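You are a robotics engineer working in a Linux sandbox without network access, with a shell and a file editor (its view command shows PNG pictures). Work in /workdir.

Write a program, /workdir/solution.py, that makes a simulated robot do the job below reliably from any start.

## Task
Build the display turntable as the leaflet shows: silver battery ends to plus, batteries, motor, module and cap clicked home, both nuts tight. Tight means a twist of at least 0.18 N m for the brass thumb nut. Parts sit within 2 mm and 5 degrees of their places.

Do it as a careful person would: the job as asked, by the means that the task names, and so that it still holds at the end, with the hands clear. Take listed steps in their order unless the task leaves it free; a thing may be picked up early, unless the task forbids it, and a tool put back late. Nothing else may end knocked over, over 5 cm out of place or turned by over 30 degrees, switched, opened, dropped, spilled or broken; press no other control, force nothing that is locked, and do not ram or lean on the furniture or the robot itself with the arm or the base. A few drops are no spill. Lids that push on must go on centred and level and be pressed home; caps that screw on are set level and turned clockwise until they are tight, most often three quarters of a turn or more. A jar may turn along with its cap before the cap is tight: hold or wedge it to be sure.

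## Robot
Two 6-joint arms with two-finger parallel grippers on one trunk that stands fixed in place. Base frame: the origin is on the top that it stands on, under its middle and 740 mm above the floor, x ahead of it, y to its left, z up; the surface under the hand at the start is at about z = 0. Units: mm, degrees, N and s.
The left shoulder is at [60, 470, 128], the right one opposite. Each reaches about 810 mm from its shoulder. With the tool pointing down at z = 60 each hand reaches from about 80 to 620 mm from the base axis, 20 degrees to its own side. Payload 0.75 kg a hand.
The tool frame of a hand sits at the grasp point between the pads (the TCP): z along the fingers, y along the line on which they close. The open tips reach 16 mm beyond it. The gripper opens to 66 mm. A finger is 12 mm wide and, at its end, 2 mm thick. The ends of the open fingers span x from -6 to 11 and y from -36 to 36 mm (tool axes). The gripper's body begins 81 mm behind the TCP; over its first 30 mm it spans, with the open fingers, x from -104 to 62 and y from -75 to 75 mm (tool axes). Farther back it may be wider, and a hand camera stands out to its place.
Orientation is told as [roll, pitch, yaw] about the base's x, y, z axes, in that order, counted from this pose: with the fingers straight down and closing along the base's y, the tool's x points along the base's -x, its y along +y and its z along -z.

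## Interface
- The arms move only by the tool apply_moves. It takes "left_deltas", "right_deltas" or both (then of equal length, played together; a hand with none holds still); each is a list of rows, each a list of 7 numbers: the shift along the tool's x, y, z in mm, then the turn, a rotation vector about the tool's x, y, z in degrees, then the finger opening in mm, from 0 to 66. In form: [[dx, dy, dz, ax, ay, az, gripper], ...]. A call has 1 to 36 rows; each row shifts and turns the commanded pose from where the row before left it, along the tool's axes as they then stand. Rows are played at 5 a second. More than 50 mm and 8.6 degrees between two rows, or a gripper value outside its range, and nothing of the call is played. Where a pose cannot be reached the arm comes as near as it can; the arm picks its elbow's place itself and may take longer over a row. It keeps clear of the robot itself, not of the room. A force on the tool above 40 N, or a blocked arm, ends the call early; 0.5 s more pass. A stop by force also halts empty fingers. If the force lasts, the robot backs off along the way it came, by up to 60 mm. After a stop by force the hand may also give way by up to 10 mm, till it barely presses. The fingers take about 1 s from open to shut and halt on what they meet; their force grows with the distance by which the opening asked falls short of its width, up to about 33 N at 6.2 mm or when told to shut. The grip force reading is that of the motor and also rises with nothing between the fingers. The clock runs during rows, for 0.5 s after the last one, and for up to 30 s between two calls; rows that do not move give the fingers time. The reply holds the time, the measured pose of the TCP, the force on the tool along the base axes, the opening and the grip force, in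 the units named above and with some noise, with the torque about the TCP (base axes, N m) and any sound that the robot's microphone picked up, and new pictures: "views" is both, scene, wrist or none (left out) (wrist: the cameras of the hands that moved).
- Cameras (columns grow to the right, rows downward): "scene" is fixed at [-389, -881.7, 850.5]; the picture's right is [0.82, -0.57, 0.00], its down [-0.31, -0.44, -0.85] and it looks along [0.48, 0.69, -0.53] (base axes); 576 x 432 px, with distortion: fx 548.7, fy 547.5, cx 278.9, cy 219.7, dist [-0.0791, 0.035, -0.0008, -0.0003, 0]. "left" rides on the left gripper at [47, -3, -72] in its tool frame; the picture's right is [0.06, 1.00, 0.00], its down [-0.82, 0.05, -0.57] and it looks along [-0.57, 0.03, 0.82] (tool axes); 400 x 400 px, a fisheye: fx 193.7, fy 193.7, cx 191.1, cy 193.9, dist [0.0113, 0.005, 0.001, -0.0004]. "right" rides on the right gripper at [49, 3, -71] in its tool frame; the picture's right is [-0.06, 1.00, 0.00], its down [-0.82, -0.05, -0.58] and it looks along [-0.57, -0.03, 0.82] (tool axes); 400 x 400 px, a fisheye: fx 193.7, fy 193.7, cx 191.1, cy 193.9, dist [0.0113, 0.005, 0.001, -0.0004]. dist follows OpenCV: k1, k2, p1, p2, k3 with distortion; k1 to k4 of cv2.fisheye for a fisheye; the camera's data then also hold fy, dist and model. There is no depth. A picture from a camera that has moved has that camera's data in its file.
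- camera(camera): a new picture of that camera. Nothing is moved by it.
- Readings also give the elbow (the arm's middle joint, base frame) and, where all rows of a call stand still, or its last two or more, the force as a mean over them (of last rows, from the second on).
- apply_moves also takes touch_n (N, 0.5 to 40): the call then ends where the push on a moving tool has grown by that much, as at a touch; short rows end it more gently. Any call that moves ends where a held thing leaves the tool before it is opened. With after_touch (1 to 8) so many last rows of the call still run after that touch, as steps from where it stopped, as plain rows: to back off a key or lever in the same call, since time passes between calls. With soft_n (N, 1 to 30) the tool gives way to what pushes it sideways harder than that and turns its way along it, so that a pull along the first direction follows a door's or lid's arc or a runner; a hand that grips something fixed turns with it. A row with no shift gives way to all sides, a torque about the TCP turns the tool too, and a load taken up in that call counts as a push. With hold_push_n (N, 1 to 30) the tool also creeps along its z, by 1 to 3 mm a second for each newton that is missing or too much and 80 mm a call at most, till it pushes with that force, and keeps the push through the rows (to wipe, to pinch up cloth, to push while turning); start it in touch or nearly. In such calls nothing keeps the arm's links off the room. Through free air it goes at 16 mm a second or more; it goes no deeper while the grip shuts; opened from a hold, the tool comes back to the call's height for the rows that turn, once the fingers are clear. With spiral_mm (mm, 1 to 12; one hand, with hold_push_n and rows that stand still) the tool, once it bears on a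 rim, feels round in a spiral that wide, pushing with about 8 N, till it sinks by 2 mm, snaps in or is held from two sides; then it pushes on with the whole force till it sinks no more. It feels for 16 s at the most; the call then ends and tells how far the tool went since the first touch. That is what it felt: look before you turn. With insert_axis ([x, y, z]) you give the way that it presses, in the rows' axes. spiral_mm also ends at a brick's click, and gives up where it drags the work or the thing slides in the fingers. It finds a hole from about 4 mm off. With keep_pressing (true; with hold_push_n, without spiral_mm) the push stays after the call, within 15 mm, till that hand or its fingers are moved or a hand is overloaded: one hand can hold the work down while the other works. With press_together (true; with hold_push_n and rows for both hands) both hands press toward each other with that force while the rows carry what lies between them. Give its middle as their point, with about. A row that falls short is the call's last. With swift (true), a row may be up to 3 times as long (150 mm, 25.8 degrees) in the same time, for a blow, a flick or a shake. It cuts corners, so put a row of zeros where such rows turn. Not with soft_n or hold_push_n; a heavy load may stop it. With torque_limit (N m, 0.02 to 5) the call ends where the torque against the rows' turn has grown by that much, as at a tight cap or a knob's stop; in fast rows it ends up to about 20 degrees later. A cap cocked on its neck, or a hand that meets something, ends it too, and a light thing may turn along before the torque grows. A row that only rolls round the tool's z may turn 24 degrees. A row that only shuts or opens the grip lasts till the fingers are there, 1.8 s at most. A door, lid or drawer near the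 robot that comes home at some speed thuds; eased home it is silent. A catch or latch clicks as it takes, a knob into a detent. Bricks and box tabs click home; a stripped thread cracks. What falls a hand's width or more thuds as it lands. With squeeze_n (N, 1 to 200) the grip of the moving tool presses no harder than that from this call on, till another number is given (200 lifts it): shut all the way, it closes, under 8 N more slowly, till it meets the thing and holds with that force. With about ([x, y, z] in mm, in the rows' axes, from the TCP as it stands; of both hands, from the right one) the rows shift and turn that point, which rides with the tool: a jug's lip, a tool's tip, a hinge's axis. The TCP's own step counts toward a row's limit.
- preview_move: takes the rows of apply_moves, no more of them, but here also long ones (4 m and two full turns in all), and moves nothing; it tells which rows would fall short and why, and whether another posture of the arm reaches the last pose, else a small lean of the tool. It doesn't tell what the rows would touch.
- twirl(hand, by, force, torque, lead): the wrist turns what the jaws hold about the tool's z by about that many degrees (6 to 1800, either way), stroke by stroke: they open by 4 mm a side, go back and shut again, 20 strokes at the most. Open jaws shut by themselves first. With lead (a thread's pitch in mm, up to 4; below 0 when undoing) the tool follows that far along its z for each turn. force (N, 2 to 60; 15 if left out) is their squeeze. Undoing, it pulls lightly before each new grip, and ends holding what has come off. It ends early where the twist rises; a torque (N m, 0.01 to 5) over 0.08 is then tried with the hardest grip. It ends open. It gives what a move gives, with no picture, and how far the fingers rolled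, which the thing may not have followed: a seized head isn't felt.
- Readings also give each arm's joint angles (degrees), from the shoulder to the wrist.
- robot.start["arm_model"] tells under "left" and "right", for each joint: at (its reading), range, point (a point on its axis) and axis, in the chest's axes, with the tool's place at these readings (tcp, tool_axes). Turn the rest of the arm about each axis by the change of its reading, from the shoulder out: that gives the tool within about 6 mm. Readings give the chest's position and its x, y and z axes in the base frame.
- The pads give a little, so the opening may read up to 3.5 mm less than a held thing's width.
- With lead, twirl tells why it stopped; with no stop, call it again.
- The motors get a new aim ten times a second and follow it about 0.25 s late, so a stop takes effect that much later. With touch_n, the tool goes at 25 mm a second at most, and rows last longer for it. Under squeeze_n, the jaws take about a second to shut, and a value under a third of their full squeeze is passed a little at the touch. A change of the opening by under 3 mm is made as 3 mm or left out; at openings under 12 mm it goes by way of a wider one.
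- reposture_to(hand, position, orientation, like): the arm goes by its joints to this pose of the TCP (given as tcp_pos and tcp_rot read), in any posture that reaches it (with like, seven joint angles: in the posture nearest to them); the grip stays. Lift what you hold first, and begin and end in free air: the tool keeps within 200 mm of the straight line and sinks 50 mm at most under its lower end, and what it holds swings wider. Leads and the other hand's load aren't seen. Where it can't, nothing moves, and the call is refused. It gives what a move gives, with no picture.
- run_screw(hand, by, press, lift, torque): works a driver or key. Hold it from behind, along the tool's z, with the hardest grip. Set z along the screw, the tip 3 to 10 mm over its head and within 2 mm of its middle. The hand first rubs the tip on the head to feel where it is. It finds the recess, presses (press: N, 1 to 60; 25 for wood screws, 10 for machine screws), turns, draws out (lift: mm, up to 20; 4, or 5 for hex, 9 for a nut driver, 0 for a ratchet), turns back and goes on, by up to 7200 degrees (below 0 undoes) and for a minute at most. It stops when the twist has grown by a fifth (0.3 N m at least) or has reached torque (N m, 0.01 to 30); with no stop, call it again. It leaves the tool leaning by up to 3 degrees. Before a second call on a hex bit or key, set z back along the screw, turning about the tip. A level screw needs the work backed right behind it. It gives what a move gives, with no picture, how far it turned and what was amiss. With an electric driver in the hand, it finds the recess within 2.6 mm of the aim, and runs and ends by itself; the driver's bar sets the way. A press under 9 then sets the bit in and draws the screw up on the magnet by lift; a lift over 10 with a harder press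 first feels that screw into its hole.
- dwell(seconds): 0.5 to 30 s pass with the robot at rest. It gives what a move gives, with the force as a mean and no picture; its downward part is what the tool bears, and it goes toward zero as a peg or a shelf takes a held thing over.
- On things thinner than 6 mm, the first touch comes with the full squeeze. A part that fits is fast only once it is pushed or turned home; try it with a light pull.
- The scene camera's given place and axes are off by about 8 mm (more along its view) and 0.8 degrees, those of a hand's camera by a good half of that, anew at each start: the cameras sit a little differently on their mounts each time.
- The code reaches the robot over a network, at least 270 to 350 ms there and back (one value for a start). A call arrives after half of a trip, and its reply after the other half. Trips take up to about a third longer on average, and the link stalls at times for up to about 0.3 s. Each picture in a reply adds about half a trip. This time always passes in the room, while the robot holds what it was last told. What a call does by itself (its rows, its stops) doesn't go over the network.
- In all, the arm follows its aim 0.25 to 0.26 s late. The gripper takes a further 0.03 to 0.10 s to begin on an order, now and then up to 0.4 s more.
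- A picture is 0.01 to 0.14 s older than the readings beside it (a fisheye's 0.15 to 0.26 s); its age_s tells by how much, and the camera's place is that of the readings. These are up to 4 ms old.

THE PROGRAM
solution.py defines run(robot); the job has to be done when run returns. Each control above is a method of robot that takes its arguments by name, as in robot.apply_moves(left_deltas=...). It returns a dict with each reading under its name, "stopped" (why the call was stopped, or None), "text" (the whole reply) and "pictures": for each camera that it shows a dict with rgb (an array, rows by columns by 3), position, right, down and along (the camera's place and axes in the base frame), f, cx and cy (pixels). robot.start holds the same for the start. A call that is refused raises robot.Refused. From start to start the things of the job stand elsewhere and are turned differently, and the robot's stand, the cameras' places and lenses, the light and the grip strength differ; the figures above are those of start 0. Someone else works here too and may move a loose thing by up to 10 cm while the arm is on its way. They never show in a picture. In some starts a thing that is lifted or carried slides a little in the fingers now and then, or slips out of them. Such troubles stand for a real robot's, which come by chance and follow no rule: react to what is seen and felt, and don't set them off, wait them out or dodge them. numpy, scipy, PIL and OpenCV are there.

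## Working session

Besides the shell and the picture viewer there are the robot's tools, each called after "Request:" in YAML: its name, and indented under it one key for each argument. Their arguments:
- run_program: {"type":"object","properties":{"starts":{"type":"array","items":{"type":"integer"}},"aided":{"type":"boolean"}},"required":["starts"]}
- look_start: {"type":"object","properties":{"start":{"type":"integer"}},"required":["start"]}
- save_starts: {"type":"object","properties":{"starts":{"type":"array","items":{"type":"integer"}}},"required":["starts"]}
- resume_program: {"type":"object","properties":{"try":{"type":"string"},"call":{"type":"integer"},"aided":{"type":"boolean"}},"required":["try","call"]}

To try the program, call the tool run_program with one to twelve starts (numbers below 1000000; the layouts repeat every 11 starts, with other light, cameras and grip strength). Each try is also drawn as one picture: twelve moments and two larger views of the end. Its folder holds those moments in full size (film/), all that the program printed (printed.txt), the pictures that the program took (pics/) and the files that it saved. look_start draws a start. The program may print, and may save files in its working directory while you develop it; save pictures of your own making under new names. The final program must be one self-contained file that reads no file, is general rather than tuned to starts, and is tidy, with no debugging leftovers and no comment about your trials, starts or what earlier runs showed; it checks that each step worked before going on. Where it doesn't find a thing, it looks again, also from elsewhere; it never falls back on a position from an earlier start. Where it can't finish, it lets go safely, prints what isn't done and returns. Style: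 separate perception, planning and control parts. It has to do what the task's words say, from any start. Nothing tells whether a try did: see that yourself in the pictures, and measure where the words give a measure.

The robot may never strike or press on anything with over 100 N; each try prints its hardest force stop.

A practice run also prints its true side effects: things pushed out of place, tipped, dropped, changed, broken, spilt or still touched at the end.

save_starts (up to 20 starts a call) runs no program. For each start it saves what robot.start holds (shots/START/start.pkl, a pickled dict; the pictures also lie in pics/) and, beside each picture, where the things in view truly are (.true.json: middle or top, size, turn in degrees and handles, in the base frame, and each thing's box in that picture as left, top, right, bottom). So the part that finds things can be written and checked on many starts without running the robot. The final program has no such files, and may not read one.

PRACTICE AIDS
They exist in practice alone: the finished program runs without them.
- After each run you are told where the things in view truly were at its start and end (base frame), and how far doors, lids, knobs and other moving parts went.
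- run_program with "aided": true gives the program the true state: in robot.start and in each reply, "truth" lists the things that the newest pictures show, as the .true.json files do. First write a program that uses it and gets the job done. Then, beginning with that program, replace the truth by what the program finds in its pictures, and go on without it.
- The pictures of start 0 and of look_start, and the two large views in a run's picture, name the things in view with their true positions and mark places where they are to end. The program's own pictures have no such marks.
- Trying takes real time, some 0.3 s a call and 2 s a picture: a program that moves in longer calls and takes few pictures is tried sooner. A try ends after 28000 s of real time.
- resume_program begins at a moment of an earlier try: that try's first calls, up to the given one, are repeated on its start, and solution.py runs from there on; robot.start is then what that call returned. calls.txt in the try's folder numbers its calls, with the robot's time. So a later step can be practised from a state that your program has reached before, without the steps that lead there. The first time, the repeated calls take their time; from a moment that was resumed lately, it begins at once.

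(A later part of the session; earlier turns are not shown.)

```bash
cd /workdir && ls && ls src dev runs && wc -l src/*.py
```

```text
build.py
dev
pics
runs
shots
solution.py
src
start0
dev:
Ts.pkl
Ts2.pkl
__pycache__
ba.py
ba2.py
cal_010_start12.pkl
cal_010_start13.pkl
cal_010_start14.pkl
cal_010_start15.pkl
cal_010_start16.pkl
cal_010_start17.pkl
cal_010_start18.pkl
cal_010_start19.pkl
cal_010_start20.pkl
cal_010_start21.pkl
cal_012.pkl
cam.py
chfits.pkl
kin.py
lib.py
m_base.py
m_close.py
m_collect.py
m_e1.py
m_e2.py
m_e3.py
m_e4.py
m_steer.py
m_x.py
plot.py
rec.py
recal.py
t1.py
t10.py
t11.py
t12.py
t13.py
t14.py
t15.py
t16.py
t17.py
t18.py
t19.out
t19.py
t2.py
t20.py
t21.py
t22.py
t23.py
t24.py
t25.py
t26.py
t27.py
t28.py
t3.py
t4.py
t5.py
t6.py
t7.py
t8.py
t9.py
tools.py
v0.py

runs:
002_start1
003_start0
004_start0
005_start0
006_start3
007_start0
008_start3
009_start0
010_start12
010_start13
010_start14
010_start15
010_start16
010_start17
010_start18
010_start19
010_start20
010_start21
011_start15
012_start15
013_start15
014_start15
015_start15
016_start17
017_start17
018_start17
019_start17
020_start17
021_start12
021_start15
022_start12
022_start15
023_start12
023_start15

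src:
00_head.py
05_log.py
10_geometry.py
15_chain.py
20_kit.py
30_perception.py
40_planning.py
50_control.py
   17 src/00_head.py
    8 src/05_log.py
  304 src/10_geometry.py
   72 src/15_chain.py
  103 src/20_kit.py
  270 src/30_perception.py
  181 src/40_planning.py
  195 src/50_control.py
 1150 total
```

```bash
cd /workdir && cat src/00_head.py src/05_log.py src/10_geometry.py src/15_chain.py src/20_kit.py
```

```text
"""Builds the display turntable."""

import itertools
from dataclasses import dataclass, field
from functools import cached_property, lru_cache

import cv2
import numpy as np
from scipy.spatial.transform import Rotation


class Trouble(Exception):
    """A step did not work out."""


class OutOfReach(Trouble):
    """An arm cannot take a pose."""
_LOG = []


def log(*words):
    np.set_printoptions(precision=2, suppress=True, linewidth=200)
    if not _LOG:
        _LOG.append(open("out.txt", "w"))
    print(*(f"{w:.2f}" if isinstance(w, float) else w for w in words), file=_LOG[0], flush=True)
# =====================================================================================
# Geometry (mm, degrees; a pose is a 4 x 4 matrix)
# =====================================================================================

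X, Y, Z = np.eye(3)
RAD = np.pi / 180
POINTING_DOWN = np.diag([-1.0, 1.0, -1.0])


def unit(v):
    v = np.asarray(v, float)
    return v / (np.linalg.norm(v, axis=-1, keepdims=True) + 1e-12)


def length(v):
    return float(np.linalg.norm(v))


def wrap(angle, period=360.0):
    return (angle + period / 2) % period - period / 2


def turn(vector):
    """Rotation matrix of a rotation vector."""
    return cv2.Rodrigues(np.asarray(vector, float) * RAD)[0]


def turn_of(matrix):
    """Rotation vector of a rotation matrix."""
    return Rotation.from_matrix(matrix).as_rotvec(degrees=True)


def turn_between(a, b):
    """The smallest rotation that takes direction a to direction b."""
    axis = np.cross(a, b)
    if length(axis) < 1e-9:
        axis = np.cross(a, X if abs(unit(a)[0]) < 0.9 else Y)
    return turn(unit(axis) * angle_between(a, b))


def angle_between(a, b):
    return float(np.arctan2(length(np.cross(a, b)), np.dot(a, b)) / RAD)


def heading(v):
    return float(np.arctan2(v[1], v[0]) / RAD)


def pose(rotation=np.eye(3), position=(0, 0, 0)):
    matrix = np.eye(4)
    matrix[:3, :3], matrix[:3, 3] = rotation, position
    return matrix


def shift(x, y, z):
    return pose(position=(x, y, z))


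def spin(angle):
    return pose(turn(Z * angle))


def pitch(angle):
    return pose(turn(Y * angle))


def moved(frame, vector):
    return pose(frame[:3, :3], frame[:3, 3] + vector)


def inverse(frame):
    return pose(frame[:3, :3].T, -frame[:3, :3].T @ frame[:3, 3])


def carry(frame, points):
    return np.asarray(points, float) @ frame[:3, :3].T + frame[:3, 3]


def nudge(step):
    """Pose of a six-vector: a shift, then a rotation vector."""
    return pose(turn(step[3:]), step[:3])


def gap(a, b):
    """The six-vector that leads from pose a to pose b, in a's axes."""
    relative = inverse(a) @ b
    return np.r_[relative[:3, 3], turn_of(relative[:3, :3])]


def tilt_of(frame):
    return angle_between(frame[:3, 2], Z)


def circle(count):
    angles = np.arange(count) * 2 * np.pi / count
    return np.c_[np.cos(angles), np.sin(angles), np.zeros(count)]


class Solid:
    """An upright rod, a box or a ball.

    `edges` names the edges that show well in pictures: t(op), s(ide), b(ottom); with o only
    those that lie on the outline. A solid without height is a mark on a face.
    """

    def __init__(self, kind, x, y, low, high, size, edges, paint):
        self.kind, self.edges, self.paint = kind, edges, paint
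        self.centre = np.array([x, y, (low + high) / 2], float)
        self.half = np.array([size[0] / 2, size[1] / 2, max((high - low) / 2, 0.01)])
        self.is_mark = high == low

    def rims(self, spacing):
        """Points on the sharp edges: rows of (point, tangent, one face normal, the other)."""
        rows = []
        if self.kind == "rod":
            out = circle(int(np.clip(2 * np.pi * self.half[0] / spacing, 12, 90)))
            for letter, up in (("t", Z), ("b", -Z)):
                if letter in self.edges:
                    rows += [(self.centre + self.half * (n + up), np.cross(Z, n), up, n)
                             for n in out]
        elif self.kind == "box":
            for along, across, up in ((X, Y, Z), (Y, X, Z), (Z, X, Y)):
                reach = self.half @ along
                count = int(np.clip(2 * reach / spacing, 2, 45))
                places = np.linspace(-1, 1, count) * max(reach - 1.2, reach / 2)
                for a, b in itertools.product((1, -1), repeat=2):
                    if ("s" if along is Z else "t" if b > 0 else "b") in self.edges:
                        start = self.centre + self.half * (a * across + b * up)
                        rows += [(start + s * along, along, b * up, a * across) for s in places]
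        return np.array(rows).reshape(-1, 4, 3)

    def flanks(self, eye, spacing):
        """Points where the rounded surface turns away from the eye, in the same form."""
        to_eye, radius = eye - self.centre, self.half[0]
        if self.kind == "ball":
            sine = min(radius / length(to_eye), 0.99)
            ring = circle(32) @ turn_between(Z, to_eye).T
            out = ring * np.sqrt(1 - sine ** 2) + unit(to_eye) * sine
            return np.stack([self.centre + radius * out, np.cross(unit(to_eye), ring), out, out], 1)
        distance = length(to_eye[:2])
        if self.kind != "rod" or "s" not in self.edges or distance < 1.5 * radius:
            return np.zeros((0, 4, 3))
        count = max(2, int(2 * self.half[2] / spacing))
        heights = np.linspace(-1, 1, count)[:, None] * (self.half[2] - 0.8) * Z
        angles = heading(to_eye) * RAD + np.array([1, -1]) * np.arccos(radius / distance)
        out = np.repeat(np.c_[np.cos(angles), np.sin(angles), [0, 0]], count, axis=0)
        points = self.centre + radius * out + np.tile(heights, (2, 1))
        return np.stack([points, np.broadcast_to(Z, out.shape), out, out], 1)

    def skin(self):
        """A few points that span the solid."""
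        count = int(np.clip(self.half[0] * 0.8, 8, 32))
        if self.kind == "box":
            ring = circle(8 * (count // 8))
            ring /= abs(ring).max(1, keepdims=True)
        else:
            ring = circle(count)
        return np.vstack([self.centre + self.half * (ring + up) for up in (Z, -Z)])


def rod(diameter, low, high, at=(0, 0), edges="tsb", paint=None):
    return Solid("rod", *at, low, high, (diameter, diameter), edges, paint)


def box(size, low, high, at=(0, 0), edges="tsb", paint=None):
    return Solid("box", *at, low, high, size, edges, paint)


class Shape:
    """A rigid set of solids; `grain` is the blur in mm that evens out its teeth."""

    def __init__(self, solids, spacing=1.5, grain=0.0):
        self.solids, self.spacing, self.grain = solids, spacing, grain
        rims = [solid.rims(spacing) for solid in solids]
        self.rims = np.concatenate(rims)
        self.rim_owner = np.repeat(np.arange(len(solids)), [len(r) for r in rims])
        self.is_mark = np.array([s.is_mark for s in solids])
        self.outline_only = np.array(["o" in s.edges for s in solids])
        self.bodies = np.flatnonzero(~self.is_mark)
        self.centres = np.array([s.centre for s in solids])[self.bodies, None]
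        self.halves = np.array([s.half for s in solids])[self.bodies, None]
        self.round_axes = np.array([[s.kind != "box", s.kind != "box", s.kind == "ball"]
                                    for s in solids])[self.bodies, None]
        self.skin = np.vstack([solids[k].skin() for k in self.bodies])

    def contour(self, eye):
        """Edge points seen from the eye: points, tangents, outward directions, solids."""
        front = np.einsum("nfk,nk->nf", self.rims[:, 2:], eye - self.rims[:, 0]) > 0
        seen = np.where(self.outline_only[self.rim_owner], front[:, 0] ^ front[:, 1],
                        front[:, 0] | (front[:, 1] & ~self.is_mark[self.rim_owner]))
        flanks = [solid.flanks(eye, self.spacing) for solid in self.solids]
        rows = np.concatenate([self.rims[seen]] + flanks)
        owner = np.r_[self.rim_owner[seen],
                      np.repeat(np.arange(len(flanks)), [len(f) for f in flanks])]
        entry = self.entries(eye, rows[:, 0], 0.3)
        entry[self.bodies[:, None] == owner] = np.inf
        free = entry.min(0) > 1 - 2.0 / np.linalg.norm(rows[:, 0] - eye, axis=1)
        rows, owner = rows[free], owner[free]
        outward = rows[:, 3] + rows[:, 2] * ~self.is_mark[owner, None]
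        return rows[:, 0], rows[:, 1], outward, owner

    def entries(self, eye, points, margin=0.0):
        """For each body, the share of the way from the eye to each point where it is met."""
        half = self.halves + margin
        start, way = (eye - self.centres) / half, (points - eye) / half
        way = np.where(abs(way) < 1e-9, 1e-9, way)
        one, other = (-1 - start) / way, (1 - start) / way
        enter, leave = np.minimum(one, other).max(-1), np.maximum(one, other).min(-1)
        start, way = start * self.round_axes, way * self.round_axes
        a, b = (way * way).sum(-1) + 1e-12, (way * start).sum(-1)
        root = np.sqrt(np.maximum(b * b - a * ((start * start).sum(-1) - 1), 0))
        enter, leave = np.maximum(enter, (-b - root) / a), np.minimum(leave, (root - b) / a)
        return np.where((leave > enter) & (leave > 0), enter, np.inf)

    def hides(self, eye, points, margin):
        entry = self.entries(eye, points, margin).min(0)
        return entry < 1 - 2.0 * margin / np.linalg.norm(points - eye, axis=1)

    def distance(self, points):
        """Signed distance of each point from the shape."""
        offset = abs(points - self.centres)
        radial = np.linalg.norm(offset * self.round_axes, axis=-1, keepdims=True)
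        excess = np.where(self.round_axes, [0, -1e3, -1e3] + radial, offset) - self.halves
        outside = np.linalg.norm(np.maximum(excess, 0), axis=-1)
        return (outside + np.minimum(excess.max(-1), 0)).min(0)


class LaidShape:
    """A shape laid on its side: its z points along x, at that height over the ground."""

    def __init__(self, shape, height):
        self.shape, self.grain = shape, shape.grain
        self.frame = shift(0, 0, height) @ pitch(90)
        self.back = inverse(self.frame)
        self.skin = carry(self.frame, shape.skin)

    def contour(self, eye):
        points, tangents, outward, owner = self.shape.contour(carry(self.back, eye))
        axes = self.frame[:3, :3].T
        return carry(self.frame, points), tangents @ axes, outward @ axes, owner

    def hides(self, eye, points, margin):
        return self.shape.hides(carry(self.back, eye), carry(self.back, points), margin)

    def distance(self, points):
        return self.shape.distance(carry(self.back, points))


class Fingers:
    """The two wedge-shaped fingers, in the tool's frame."""

    # Cross-sections: z, least and greatest x, and inner and outer y beyond half the opening.
    SECTIONS = np.array([[16.0, -1.6, 8.6, -0.1, 1.5],
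                         [-24.0, -16.7, 16.2, 4.2, 19.5],
                         [-48.0, -23.0, 29.0, 3.5, 27.0],
                         [-70.0, -24.0, 29.0, 3.0, 29.0]])
    TIP_Z, TIP_X = 16.0, 3.5
    grain = 0.0

    def __init__(self, opening):
        self.opening = opening

    def section(self, z):
        table = self.SECTIONS[::-1]
        low_x, high_x, inner, outer = (np.interp(z, table[:, 0], table[:, k]) for k in range(1, 5))
        return low_x, high_x, inner + self.opening / 2, outer + self.opening / 2

    def hides(self, eye, points, margin):
        z = np.r_[np.arange(16.0 + margin / 2, -24, -1.5), np.arange(-24.0, -70, -1.5)][:, None]
        low_x, high_x, inner, outer = self.section(z)
        way = points - eye
        share = (z - eye[2]) / np.where(abs(way[:, 2]) < 1e-6, 1e-6, way[:, 2])
        x, y = eye[0] + share * way[:, 0], abs(eye[1] + share * way[:, 1])
        grow = margin * np.clip(share, 0.4, 1)
        inside = (x > low_x - grow) & (x < high_x + grow) & (y > inner - grow) & (y < outer + grow)
        return (inside & (share > 0) & (share < 1)).any(0)

    def contour(self, eye):
        """The outline of the fingers' ends, in the form that Shape.contour gives."""
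        rows = []
        for side in (1, -1):
            corners = np.array([(x, side * y, z) for z in self.SECTIONS[:2, 0]
                                for x in self.section(z)[:2] for y in self.section(z)[2:]])
            seen = corners - eye
            hull = cv2.convexHull(np.float32(seen[:, :2] / seen[:, 2:]), returnPoints=False).ravel()
            for a, b in zip(hull, np.roll(hull, 1)):
                edge = corners[b] - corners[a]
                if min(a, b) < 4 and length(edge) > 5:
                    shares = np.linspace(0.1, 0.9 if length(edge) < 20 else 0.8, 14)
                    points = corners[a] + (shares if a < 4 else 1 - shares)[:, None] * edge
                    rows += [(p, unit(edge), p - corners.mean(0)) for p in points]
        rows = np.array(rows)
        return rows[:, 0], rows[:, 1], rows[:, 2], np.zeros(len(rows), int)

    def surface(self):
        """Points on the fingers, for clearance checks."""
        points = []
        for z in np.r_[np.arange(16.0, -10, -4), np.arange(-14.0, -71, -7)]:
            low_x, high_x, inner, outer = self.section(z)
            xs, ys = (np.linspace(a, b, int((b - a) / 7) + 2)
                      for a, b in ((min(low_x, -5), high_x), (inner, outer)))
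            points += [(x, side * y, z) for side in (1, -1) for x in xs for y in ys
                       if x in xs[[0, -1]] or y in ys[[0, -1]]]
        return np.array(points)
JOINTS = [0, 1, 3, 4, 5, 6]


class Chain:
    """An arm's kinematics."""

    def __init__(self, start, side):
        model = start["arm_model"][side]
        chest = np.array(start["chest position"], float)
        self.rest = np.array(model["at"], float)[JOINTS]
        self.limits = np.array(model["range"], float)[JOINTS]
        self.points = np.array(model["point"], float)[JOINTS] + chest
        self.axes = unit(np.array(model["axis"], float)[JOINTS])
        self.tool = pose(Rotation.from_matrix(np.array(model["tool_axes"]).T).as_matrix(),
                         np.array(model["tcp"]) + chest)
        self.base = np.eye(4)
        self.wrist = carry(inverse(self.tool), self.points[4])
        self.span = length(self.points[2] - self.shoulder) + length(self.points[4] - self.points[2])

    @property
    def shoulder(self):
        return self.points[1]

    def relocate(self, change):
        """Corrects where the arm stands."""
        self.base, self.tool = change @ self.base, change @ self.tool
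        self.points, self.axes = carry(change, self.points), self.axes @ change[:3, :3].T

    def links(self, joints):
        """The joints' axes and points, and the tool's pose."""
        rotation, offset = np.eye(3), np.zeros(3)
        axes, points = np.empty((6, 3)), np.empty((6, 3))
        for k in range(6):
            axes[k], points[k] = rotation @ self.axes[k], rotation @ self.points[k] + offset
            rotation = rotation @ turn(self.axes[k] * (joints[k] - self.rest[k]))
            offset = points[k] - rotation @ self.points[k]
        return axes, points, pose(rotation, offset) @ self.tool

    def forward(self, joints):
        return self.links(joints)[2]

    def jacobian(self, joints, point=(0, 0, 0)):
        """Shift of a point of the tool, and the tool's turn, per degree of each joint."""
        axes, points, tool = self.links(joints)
        return np.vstack([np.cross(axes, carry(tool, point) - points).T * RAD, axes.T]), tool

    def stretch(self, frame):
        """The share of its full length that the arm needs for that pose."""
        return length(carry(frame, self.wrist) - self.shoulder) / self.span

    def inverse(self, frame, seed=None):
        """Joint angles for a pose, or None if it is out of reach."""
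        if self.stretch(frame) > 0.998:
            return None
        joints = self._seed(frame) if seed is None else np.array(seed, float)
        for _ in range(25):
            jacobian, tool = self.jacobian(joints)
            error = np.r_[frame[:3, 3] - tool[:3, 3], turn_of(frame[:3, :3] @ tool[:3, :3].T)]
            if abs(error).max() < 2e-3:
                joints[5] = wrap(joints[5]) if seed is None else joints[5]
                return joints
            step = np.linalg.lstsq(jacobian, error, rcond=None)[0]
            joints = joints + step * min(1.0, 25 / abs(step).max())
        return None

    def _seed(self, frame):
        bearing = heading(carry(frame, self.wrist) - self.shoulder)
        joints = np.array([bearing * self.axes[0, 2], 15.0, 85.0, 0.0, 80.0, 0.0])
        axes, _, tool = self.links(joints)
        level = turn_between(frame[:3, 2], tool[:3, 2]) @ frame[:3, 0]
        joints[5] = np.arctan2(np.cross(tool[:3, 0], level) @ axes[5], tool[:3, 0] @ level) / RAD
        return joints
# =====================================================================================
# The kit: its parts, and their places as the leaflet shows them
# =====================================================================================

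BOARD_TOP = 10.0
BOARD_SIZE = np.array([300.0, 800.0])
DECK = 19.0
POST_TOP = 68.0
STUD_TOP = 83.0
STUDS = [(-58.0, 78.0), (58.0, -78.0)]
HOLDERS = [(18.0, 61.1), (-20.0, 61.1)]
SOCKET = (54.0, 19.8)
MOTOR_RING = (-36.2, -10.0)
SHAFTS = {"white": (-28.45, -40.05, 39.0), "yellow": (-1.0, -54.55, 44.0),
          "blue": (18.0, -30.0, 49.0), "red": (0.0, 0.0, 54.0)}
PIN_LENGTH = 16.0


def chassis_shape():
    paint = DECK + 0.15
    solids = [box((150.3, 190.4), 13, 18.2, edges="tsbo"),
              box((22.6, 36.3), paint, paint, SOCKET, "t"),
              box((18.6, 32.3), paint, paint, SOCKET, "t"),
              rod(8.9, paint, paint, (SOCKET[0], SOCKET[1] - 8.1), "t"),
              rod(32, DECK, DECK + 6, MOTOR_RING, "")]
    for x, y in HOLDERS:
        solids += [box((8.7, 8.7), paint, paint, (x, 26.6), "t"),
                   box((12.8, 52), DECK, 22.6, (x, y), "")]
        solids += [box((14.6, 3), DECK, 35, (x, y + end), "tso") for end in (27.8, -27.8)]
        solids += [box((21, 6.3), DECK, 30.2, (x, y + end), "") for end in (18, -18)]
    for x, y, top in SHAFTS.values():
        solids += [rod(8.8, DECK, top, (x, y)), rod(4, top, top + PIN_LENGTH, (x, y), "")]
    for x, y in itertools.product((58, -58), (78, -78)):
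        solids.append(rod(11.75, DECK, POST_TOP, (x, y), "ts"))
    solids += [rod(6, POST_TOP, STUD_TOP, at, "") for at in STUDS]
    return Shape(solids, spacing=2.5)


CHASSIS = chassis_shape()

PLATE_TOP = POST_TOP + 3
SEATS = 50.0 * circle(12)[[3, 7, 11], :2]
PLATE_HOLES = [(78.0, 58.0), (-78.0, -58.0)]


def gear_shape(diameter):
    return Shape([rod(diameter, 0, 3.8, edges="tbo"), rod(13, 3.8, 14, edges="t"),
                  rod(4.2, 14, 14, edges="t")], grain=1.0)


def plate_shape():
    solids = [box((190, 150), 0, 3, edges="tbo"), rod(40, 3, 14.5, edges="tb"),
              rod(16, 14.5, 14.5, edges="t")]
    solids += [rod(19.6, 3, 6, at, "t") for at in SEATS] + [rod(14, 6, 6, at, "t") for at in SEATS]
    return Shape(solids, spacing=2.5)


@dataclass(frozen=True, eq=False)
class Kind:
    """A kind of part. Its frame stands at the middle of its underside."""
    name: str
    shape: Shape
    width: float      # between the jaws
    tips: float       # height of the fingertips when it is gripped
    guide: float      # height over its seat at which it meets what it goes on
    clicks: bool = False
    symmetry: int = 24    # in so many turns it fits its seat
    grip_turns: int = 24  # in so many turns it can be gripped


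BATTERY = Kind("battery", LaidShape(Shape([rod(14, -24.3, 8.8), rod(14, 8.8, 24.4, edges="ts")]), 7),
               14, 3.6, 8, clicks=True, symmetry=1, grip_turns=2)
MODULE = Kind("module", Shape([box((31.7, 17.7), 0, 14.6), rod(9.9, 14.6, 17.5, (8, 0), "t")]),
              18, 4.5, 7, clicks=True, symmetry=1, grip_turns=2)
MOTOR = Kind("motor", Shape([rod(24.6, 0, 18), rod(14.2, 18, 25, edges="t")]), 25, 8, 7, clicks=True)
WHITE = Kind("white gear", gear_shape(47.8), 13, 5.5, PIN_LENGTH)
YELLOW = Kind("yellow gear", gear_shape(47.5), 13, 5.5, PIN_LENGTH)
BLUE = Kind("blue gear", gear_shape(49.35), 13, 5.5, PIN_LENGTH)
RED = Kind("red gear", Shape([rod(56.6, 0, 3.6, edges="tbo"), rod(13.6, 3.6, 31, edges="ts"),
                              box((8.8, 8.8), 31, 48.7, edges="ts"), rod(4.2, 48.7, 58, edges="ts")],
                             grain=0.5), 14, 15, PIN_LENGTH)
PLATE = Kind("top plate", plate_shape(), 40, 4.5, STUD_TOP - POST_TOP, symmetry=1)
NUT = Kind("nut", Shape([rod(25.5, 4.2, 13), rod(6.6, 13, 13, edges="t"), rod(14, 0, 4.2, edges="")]),
           26, 4.0, STUD_TOP - PLATE_TOP)
BALL = Kind("ball", Shape([Solid("ball", 0, 0, 1.75, 12.25, (10.5, 10.5), "", None)]), 14, 3.8, 4)
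PLATTER = Kind("platter", Shape([rod(139.7, 0, 5, edges="tbo"), rod(131.8, 5, 5, edges="t"),
                                 rod(119.6, 5, 5, edges="t"), rod(34.3, 5, 16.5, edges="t"),
                                 box((10.1, 10.1), 16.5, 16.5, edges="t")], spacing=2.0), 34, 6.5, 18,
               symmetry=4)
CAP = Kind("cap", Shape([rod(21, 0, 13.5)]), 22, 4.0, 10, clicks=True)

PLATE_SEAT = shift(0, 0, POST_TOP) @ spin(-90)
LEAFLET = [
    *((BATTERY, shift(x, y, 22.6) @ spin(-90)) for x, y in HOLDERS),
    (MODULE, shift(*SOCKET, DECK) @ spin(-90)),
    (MOTOR, shift(*MOTOR_RING, DECK)),
    *((kind, shift(*at)) for kind, at in zip((WHITE, YELLOW, BLUE, RED), SHAFTS.values())),
    (PLATE, PLATE_SEAT),
    *((NUT, shift(x, y, PLATE_TOP)) for x, y in STUDS),
    *((BALL, PLATE_SEAT @ shift(x, y, 3)) for x, y in SEATS),
    (PLATTER, shift(0, 0, PLATE_TOP + 14)),
    (CAP, shift(0, 0, PLATE_TOP + 30.5)),
]
```

```bash
cd /workdir && cat src/30_perception.py src/40_planning.py
```

```text
# =====================================================================================
# Perception
# =====================================================================================


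def camera_pose(shot):
    axes = np.array([shot["right"], shot["down"], shot["along"]], float).T
    return pose(Rotation.from_matrix(axes).as_matrix(), shot["position"])


class Picture:
    """A picture of a hand's fisheye camera, with where the hand was."""

    def __init__(self, shot, joints, opening, calibration):
        self.rgb = np.asarray(shot["rgb"])
        self.focal = np.array([shot["f"], shot.get("fy", shot["f"])])
        self.middle = np.array([shot["cx"], shot["cy"]])
        self.bend = np.r_[np.asarray(shot["dist"], float)[3::-1], 1.0]
        self.joints, self.fingers, self._slopes = joints, Fingers(opening), {}
        self.locate(calibration)

    def locate(self, calibration):
        self.hand = calibration.hand(self.joints)
        self.camera = self.hand @ calibration.mount
        self.eye = self.camera[:3, 3]

    def pixels(self, points):
        """Pixels of points that are given in the camera's frame."""
        radius = np.hypot(points[..., 0], points[..., 1])
        angle = np.arctan2(radius, points[..., 2])
        scale = angle * np.polyval(self.bend, angle ** 2) / np.maximum(radius, 1e-9)
        return self.middle + self.focal * points[..., :2] * scale[..., None]

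    def project(self, points):
        return self.pixels(carry(inverse(self.camera), points))

    def rays(self, pixels):
        flat = (np.asarray(pixels, float) - self.middle) / self.focal
        bent = angle = np.linalg.norm(flat, axis=-1, keepdims=True)
        for _ in range(5):
            angle = bent / np.polyval(self.bend, angle ** 2)
        rays = np.concatenate([unit(flat) * np.sin(angle), np.cos(angle)], -1)
        return rays @ self.camera[:3, :3].T

    def at_height(self, pixels, height):
        rays = self.rays(pixels)
        return self.eye + rays * (height - self.eye[2]) / np.minimum(rays[..., 2:], -1e-3)

    def in_frame(self, pixels):
        size = np.array(self.rgb.shape[1::-1])
        inside = ((pixels > 3) & (pixels < size - 4)).all(-1) & (pixels[..., 1] < 0.85 * size[1])
        return inside & (np.linalg.norm(pixels - self.middle, axis=-1) < 200)

    def slopes(self, blur):
        """Gradients of the linear light, and the gain that turns them into grey levels."""
        if blur not in self._slopes:
            light = cv2.GaussianBlur((self.rgb.astype(np.float32) / 255) ** 2.2, (0, 0), blur)
            level = cv2.GaussianBlur(light, (0, 0), 1.0).mean(2) + 0.005
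            self._slopes[blur] = (cv2.Scharr(light, -1, 1, 0) / 32, cv2.Scharr(light, -1, 0, 1) / 32,
                                  255 / 2.2 * level ** (1 / 2.2 - 1) * np.hypot(1, blur - 0.5))
        return self._slopes[blur]

    def edges_near(self, pixels, normals, reach, blur):
        """For each pixel, how far along its normal an edge lies, and how sure that is."""
        steps = np.arange(-int(5 * max(reach, 1)), int(5 * max(reach, 1)) + 1) * 0.5
        line = np.float32(pixels[:, None] + steps[:, None] * normals[:, None])
        dx, dy, gain = (cv2.remap(layer, line, None, cv2.INTER_CUBIC) for layer in self.slopes(blur))
        nx, ny = np.float32(normals[:, None, :1]), np.float32(normals[:, None, 1:])
        across = np.linalg.norm(dx * nx + dy * ny, axis=2)
        along = np.linalg.norm(dy * nx - dx * ny, axis=2)
        before, here, after = across[:, :-2], across[:, 1:-1], across[:, 2:]
        peak = (here > before) & (here >= after)
        place = steps[1:-1] + peak * 0.25 * (before - after) / np.minimum(
            before - 2 * here + after, -1e-9)
        strength = np.maximum(((across - 1.5 * along) * gain)[:, 1:-1] - 2, 0)
        weight = peak * strength / (strength + 6) * np.exp(-0.5 * (place / reach) ** 2)
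        total = weight.sum(1)
        return (weight * place).sum(1) / (total + 1e-9), total / (total + 0.2)


@dataclass
class Fit:
    """A shape's pose as found in pictures."""
    pose: np.ndarray
    score: float
    information: np.ndarray
    points: int


def visible_contour(shape, frame, picture, hiders):
    """The edge points of a shape at that pose which the picture can show."""
    contour = shape.contour(carry(inverse(frame), picture.eye))
    points = carry(frame, contour[0])
    seen = picture.in_frame(picture.project(points))
    if not isinstance(shape, Fingers):
        for hider, place in [(picture.fingers, picture.hand), *hiders]:
            back = inverse(place)
            seen[seen] = ~hider.hides(carry(back, picture.eye), carry(back, points[seen]), 1.2)
    return [column[seen] for column in contour]


def edge_equations(contour, frame, picture, reach, grain=0.0):
    """Offsets of the picture's edges from the contour, their weights and their Jacobian."""
    points, tangents = contour[:2]
    to_camera = inverse(picture.camera) @ frame
    local = carry(to_camera, points)
    pixels = picture.pixels(local)
    slopes = np.stack([picture.pixels(local + 0.1 * axis) - pixels
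                       for axis in to_camera[:3, :3].T], -1) * 10
    along = unit(np.einsum("nij,nj->ni", slopes, tangents))
    normals = np.c_[-along[:, 1], along[:, 0]]
    blur = max(0.5, round(2 * grain * picture.focal[0] / length(local.mean(0))) / 2)
    offsets, weights = picture.edges_near(pixels, normals, reach, blur)
    pull = np.einsum("ni,nij->nj", normals, slopes)
    return offsets, weights, np.c_[pull, np.cross(points, pull) * RAD]


def fit_shape(shape, guess, pictures, spread, reaches=(3, 2, 1.4, 1, 0.8), hiders=(), start=None):
    """Moves a shape from a guess onto the edges in the pictures.

    `spread` is how far the guess may be off, along and about its own axes.
    """
    frame = guess if start is None else start
    prior = np.diag(1 / np.square(spread, dtype=float))
    information, found = np.zeros((6, 6)), np.zeros(0)
    for reach in reaches:
        contours = [(visible_contour(shape, frame, p, hiders), p) for p in pictures]
        contours = [(contour, p) for contour, p in contours if len(contour[0]) > 5]
        if not contours:
            return Fit(frame, 0.0, np.zeros((6, 6)), 0)
        for _ in range(2):
            offsets, found, jacobian = map(np.concatenate, zip(
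                *(edge_equations(contour, frame, p, reach, shape.grain) for contour, p in contours)))
            weighted = jacobian.T * found / max(reach, 1) ** 2
            information = weighted @ jacobian
            back = np.kron(np.eye(2), frame[:3, :3].T @ guess[:3, :3])
            step = np.linalg.solve(information + back @ prior @ back.T,
                                   weighted @ offsets - back @ prior @ gap(guess, frame))
            frame = frame @ nudge(step)
    return Fit(frame, float(found.mean()), information, len(found))


def ground_view(picture, centre, size, height, scale):
    """The picture as seen from above on a level plane; rows run along x, columns along y."""
    axes = [centre[k] + (np.arange(int(size[k] / scale)) + 0.5) * scale - size[k] / 2
            for k in range(2)]
    points = np.stack([*np.meshgrid(*axes, indexing="ij"),
                       np.full((len(axes[0]), len(axes[1])), float(height))], -1)
    pixels = np.float32(picture.project(points))
    return cv2.remap(picture.rgb, pixels, None, cv2.INTER_LINEAR), pixels, points


def finger_mask(picture):
    """True where the picture shows the scene and not the fingers or the lens's rim."""
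    grid = np.stack(np.meshgrid(np.arange(1, 400, 4), np.arange(1, 400, 4)), -1) + 0.5
    far = picture.eye + 500 * picture.rays(grid.reshape(-1, 2))
    back = inverse(picture.hand)
    hidden = picture.fingers.hides(carry(back, picture.eye), carry(back, far), 4.0)
    clear = picture.in_frame(grid) & ~hidden.reshape(grid.shape[:2])
    return cv2.resize(np.uint8(clear), picture.rgb.shape[1::-1], interpolation=cv2.INTER_NEAREST)


def chassis_guesses(picture):
    """Rough poses of the chassis: a dark deck in a pale surround, with a teal socket."""
    scale = 2.5
    rgb, pixels, points = ground_view(picture, (350, 20), (560, 760), DECK, scale)
    clear = cv2.remap(finger_mask(picture), pixels, None, cv2.INTER_NEAREST) > 0
    if clear.sum() < 2000:
        return []
    tone = np.log(rgb.astype(np.float32) + 8)
    bright = tone.mean(2)
    dark = np.clip((np.percentile(bright[clear], 70) - 0.22 - bright) / 0.15, -1, 1) * clear
    teal = tone[..., 1] - tone[..., 0]
    teal = cv2.GaussianBlur(np.clip((teal - cv2.medianBlur(np.uint8(np.clip(
        teal * 100 + 128, 0, 255)), 15) / np.float32(100) + 1.28) / 0.15, 0, 1) * clear, (0, 0), 3)
    grid = np.stack(np.meshgrid(*[(np.arange(121) - 60) * scale] * 2, indexing="ij"), -1)
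    guesses = []
    for yaw in range(0, 360, 8):
        local = grid @ turn(Z * yaw)[:2, :2]
        beyond = (abs(local) - (75, 95)).max(-1)
        deck = np.float32((beyond < 0) & (beyond > -35)) - ((beyond > 0) & (beyond < 25))
        socket = np.float32((abs(local - (53, 19.5)) < (12, 18)).all(-1))
        score = (cv2.filter2D(np.float32(dark), -1, deck / abs(deck).sum())
                 + 2 * cv2.filter2D(np.float32(teal), -1, socket / socket.sum()))
        best = np.unravel_index(score.argmax(), score.shape)
        guesses.append((score[best], shift(*points[best][:2], 0) @ spin(yaw)))
    return [guess for _, guess in sorted(guesses, key=lambda item: -item[0])[:4]]


def search_chassis(picture, guesses):
    """The best fit of the chassis from rough guesses, or None."""
    fits = []
    for guess in guesses:
        for step in ((0, 0), (8, 0), (-8, 0), (0, 8), (0, -8)):
            fits.append(fit_shape(CHASSIS, guess @ shift(*step, 0), [picture], (30, 30, 10, 4, 4, 8),
                                  (7, 5, 4, 3, 2, 1.4, 1, 0.8)))
            if fits[-1].score > 0.62 and fits[-1].points > 250:
                return fits[-1]
    best = max(fits, key=lambda fit: fit.score * (fit.points > 250), default=None)
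    return best if best and best.score > 0.5 and best.points > 250 else None


class Calibration:
    """What an arm's readings are off by, learnt from pictures of the chassis and the fingers.

    The unknowns are the six joints' zeros, the camera's seat, and the chassis's x, y and yaw.
    """

    SPREAD = np.array([0.01, 1.0, 1.0, 3, 3, 3, 4, 4, 4, 0.4, 0.4, 0.4, 1e3, 1e3, 1e2])

    def __init__(self, chain, mount):
        self.chain, self.given_mount = chain, mount
        self.chassis_views, self.finger_views = [], []
        self.adopt(np.zeros(15))

    def adopt(self, values):
        self.values = values
        self.zeros = values[:6]
        self.mount = self.given_mount @ nudge(values[6:12])
        self.chassis = shift(values[12], values[13], 0) @ spin(values[14])

    def hand(self, joints):
        return self.chain.forward(joints + self.zeros)

    @staticmethod
    def _whitener(fit, noise):
        """Weights for a fit's six-vector, given noise that the picture knows nothing of."""
        cover = np.linalg.inv(fit.information + 1e-6 * np.eye(6)) + np.diag(np.square(noise))
        return np.linalg.cholesky(np.linalg.inv(cover)).T

    def add_chassis(self, picture, fit):
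        if not self.chassis_views:
            self.adopt(np.r_[self.values[:12], fit.pose[:2, 3], heading(fit.pose[:3, 0])])
        self.chassis_views.append((picture.joints, inverse(picture.camera) @ fit.pose,
                                   self._whitener(fit, [0.2] * 3 + [0.06] * 3)))

    def add_fingers(self, picture, fit):
        self.finger_views.append((inverse(picture.camera) @ fit.pose,
                                  self._whitener(fit, [0.3] * 3 + [0.3] * 3)))

    def solve(self):
        def residuals(values):
            self.adopt(values)
            parts = [values / self.SPREAD]
            for joints, seen, weights in self.chassis_views:
                parts.append(weights @ gap(self.hand(joints) @ self.mount @ seen, self.chassis))
            for seen, weights in self.finger_views:
                parts.append(weights @ gap(self.mount @ seen, np.eye(4)))
            return np.concatenate(parts)

        values = self.values
        for round_ in range(4):
            errors = residuals(values)
            slopes = np.stack([residuals(values + 1e-3 * way) - errors
                               for way in np.eye(len(values))], 1) / 1e-3
            weights = np.ones(len(errors))
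            for _ in range(4 if round_ else 1):
                step = -np.linalg.solve(slopes.T * weights @ slopes, slopes.T * weights @ errors)
                weights[len(values):] = 1 / (1 + ((errors + slopes @ step)[len(values):] / 3) ** 2)
            values = values + step
        self.adopt(values)


def find_fingers(picture):
    """Where the fingers truly are before the camera, or None."""
    starts = [picture.hand @ shift(x, y, 0) for x in (0, 4, -4) for y in (0, 4, -4)]
    fits = [fit_shape(picture.fingers, picture.hand, [picture], (5, 5, 5, 0.5, 0.5, 0.5),
                      (6, 4, 3, 2, 1.4, 1), start=start) for start in starts]
    best = max(fits, key=lambda fit: fit.score)
    return best if best.score > 0.5 else None
# =====================================================================================
# Planning
# =====================================================================================

PAD = np.array([1.5, 0.0, 12.0])  # the point of the tool that takes a part's middle
LEANS = (0, 7, -7, 14, -14, 21, -21, 28, -28, 36, -36, 45, -45, 55, -55)
HAND_BODY = np.array([(x, y, -78.0) for x in np.linspace(-104, 66, 11) for y in np.linspace(-75, 75, 9)]
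                     + [(x, y, z) for x in (-104, 80) for y in (-75, 0, 75) for z in (-115, -170)]
                     + [(x, y, -62.0) for x in (35, 50, 65) for y in (-18, 0, 18)])
MAT = Shape([box(BOARD_SIZE, 0, BOARD_TOP, edges="tbo")], spacing=6)
LEAFLET_STAND = Shape([box((100, 440), -60, 330, (50, 0))]), shift(170, 0, 0) @ pitch(31)
MAST = Shape([rod(90, 0, 600)])


@dataclass(eq=False)
class Part:
    kind: Kind
    pose: np.ndarray

    @property
    def position(self):
        return self.pose[:3, 3]


class Workplace:
    """Where everything is, as last seen."""

    def __init__(self, chassis):
        self.chassis = self.mat = chassis
        self.loose, self.built = [], []

    def move_chassis(self, chassis):
        for part in self.built:
            part.pose = chassis @ inverse(self.chassis) @ part.pose
        self.chassis = chassis

    def beyond_mat(self, points):
        """How far outside the mat's edge points lie."""
        return (abs(carry(inverse(self.mat), points)[..., :2]) - BOARD_SIZE / 2).max(-1)

    def floor(self, points):
        return BOARD_TOP * (self.beyond_mat(points) < 0)

    def things(self, but=None):
        return [(CHASSIS, self.chassis)] + [(part.kind.shape, part.pose)
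                                            for part in self.loose + self.built if part is not but]

    def distance(self, points, but=None):
        """How far each point is from the nearest thing, up to 40 mm."""
        distance = np.minimum(points[:, 2], 40.0)
        stand, place = LEAFLET_STAND
        for shape, frame in self.things(but) + [(MAT, self.mat), (stand, self.mat @ place),
                                                (MAST, np.eye(4))]:
            local = carry(inverse(frame), points)
            near = ((local > shape.skin.min(0) - 40) & (local < shape.skin.max(0) + 40)).all(1)
            if near.any():
                distance[near] = np.minimum(distance[near], shape.distance(local[near]))
        return distance


@lru_cache
def hand_points(opening):
    """Points on the hand, and the room that each needs."""
    points = np.vstack([Fingers(opening).surface(), HAND_BODY])
    return points, np.clip(1.0 + 0.07 * (Fingers.TIP_Z - points[:, 2]), 1.0, 8.0)


def hand_clearance(workplace, hand, opening, but=None):
    points, room = hand_points(round(opening))
    return float((workplace.distance(carry(hand, points), but) - room).min())


def grip_of(kind, yaw, lean):
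    """The hand's pose in a part's frame."""
    height = kind.tips + 7 * abs(np.sin(lean * RAD)) + (Fingers.TIP_Z - PAD[2]) * np.cos(lean * RAD)
    return spin(yaw) @ shift(0, 0, height) @ pitch(lean) @ pose(POINTING_DOWN) @ shift(*-PAD)


def strain(arm, hand):
    """A quick measure of how awkward a pose is for an arm."""
    stretch = arm.chain.stretch(moved(hand, 20 * Z))
    if stretch > 0.988:
        return np.inf
    outward = heading(hand[:3, 3] - arm.chain.shoulder)
    roll = wrap(heading(np.cross(hand[:3, 1], Z)) - outward)
    return ((max(stretch - 0.92, 0) / 0.04) ** 2 + (angle_between(hand[:3, 2], -Z) / 16) ** 2
            + (roll / 150) ** 2 + (max(abs(roll) - 140, 0) / 15) ** 2)


def crowding(workplace, arm, hand, opening, but=None):
    """A measure of how near the hand comes to other things; infinite if it cannot be there."""
    raised = moved(hand, 15 * Z)
    clearance = hand_clearance(workplace, hand, opening, but)
    if clearance < 0 or arm.solve(hand) is None:
        return np.inf
    above = hand_clearance(workplace, raised, opening, but)
    return 3 * max(1 - clearance / 2, 0) ** 2 + 6 * max(1 - above / 10, 0) ** 2


def easiest(workplace, arm, hands, opening, but=None):
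    """The best of these poses of the hand and its cost, or None."""
    best = np.inf, None
    for cost, hand in sorted(((strain(arm, hand), hand) for hand in hands), key=lambda item: item[0]):
        if cost >= best[0]:
            break
        cost += crowding(workplace, arm, hand, opening, but)
        if cost < best[0]:
            best = cost, hand
    return best


@dataclass
class Carry:
    """A way to take a part somewhere."""
    cost: float = np.inf
    arm: object = None
    grip: np.ndarray = None
    target: np.ndarray = None


def plan_carry(workplace, arm, part, target, symmetry, leans):
    """The grip with which an arm best takes a part to a target pose or a symmetric one."""
    kind, best = part.kind, Carry()
    yaws = np.arange(kind.grip_turns) * 360 / kind.grip_turns
    turns = [target @ spin(k * 360 / symmetry) for k in range(symmetry)]
    options = []
    for lean in leans:
        for first in yaws[yaws < 360 / symmetry]:
            grips = [grip_of(kind, yaw, lean) for yaw in yaws[(yaws - first) % (360 / symmetry) == 0]]
            ends = [part.pose @ grip for grip in grips], [turned @ grips[0] for turned in turns]
            least = sum(min(strain(arm, hand) for hand in hands) for hands in ends)
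            options.append((least + (lean / 20) ** 2, lean, ends))
    for least, lean, (takes, puts) in sorted(options, key=lambda option: option[0]):
        if least >= best.cost:
            break
        taking, hand = easiest(workplace, arm, takes, kind.width + 9, part)
        if taking < best.cost:
            cost = taking + easiest(workplace, arm, puts, kind.width + 6, part)[0] + (lean / 20) ** 2
            if cost < best.cost:
                best = Carry(cost, arm, inverse(part.pose) @ hand, target)
    return best


def within_reach(arm, hand):
    """That pose, or else the nearest one toward the arm's shoulder that is easily reached."""
    inward = unit((arm.chain.shoulder - hand[:3, 3]) * (1, 1, 0))
    while arm.chain.stretch(hand) > 0.985:
        hand = moved(hand, 4 * inward)
    return hand


def plan_travel(workplace, arm, goal, opening, load=None, held=None):
    """Joint angles along the lowest way to a pose that keeps the hand and its load clear."""
    def clearance(hand):
        room = hand_clearance(workplace, hand, opening, load)
        if load:
            room = min(room, workplace.distance(carry(hand @ held, load.kind.shape.skin), load).min())
        return room

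    start = arm.hand
    needed = min(clearance(start), clearance(goal)) - 1
    best = -np.inf, None
    low, high = sorted((start[2, 3], goal[2, 3]))
    for height in [low, *(high + np.arange(0, 180, 20))]:
        stops = [within_reach(arm, moved(end, (height - end[2, 3]) * Z))
                 for end in (start, goal) if height > end[2, 3] + 3] + [goal]
        try:
            way = arm.route(stops)
        except OutOfReach:
            continue
        margin = np.inf
        for joints in way:
            hand = arm.calibration.hand(joints)
            aside = min(length((hand - end)[:2, 3]) + length(gap(hand, end)[3:]) for end in (start, goal))
            margin = min(margin, clearance(hand) - min(needed + 0.5 * aside, 22))
        if margin >= 0:
            return way
        best = max(best, (margin, way), key=lambda item: item[0])
    if best[0] < -12:
        raise OutOfReach(f"the {arm.side} arm finds no clear way to {goal[:3, 3].round()}")
    return best[1]
```

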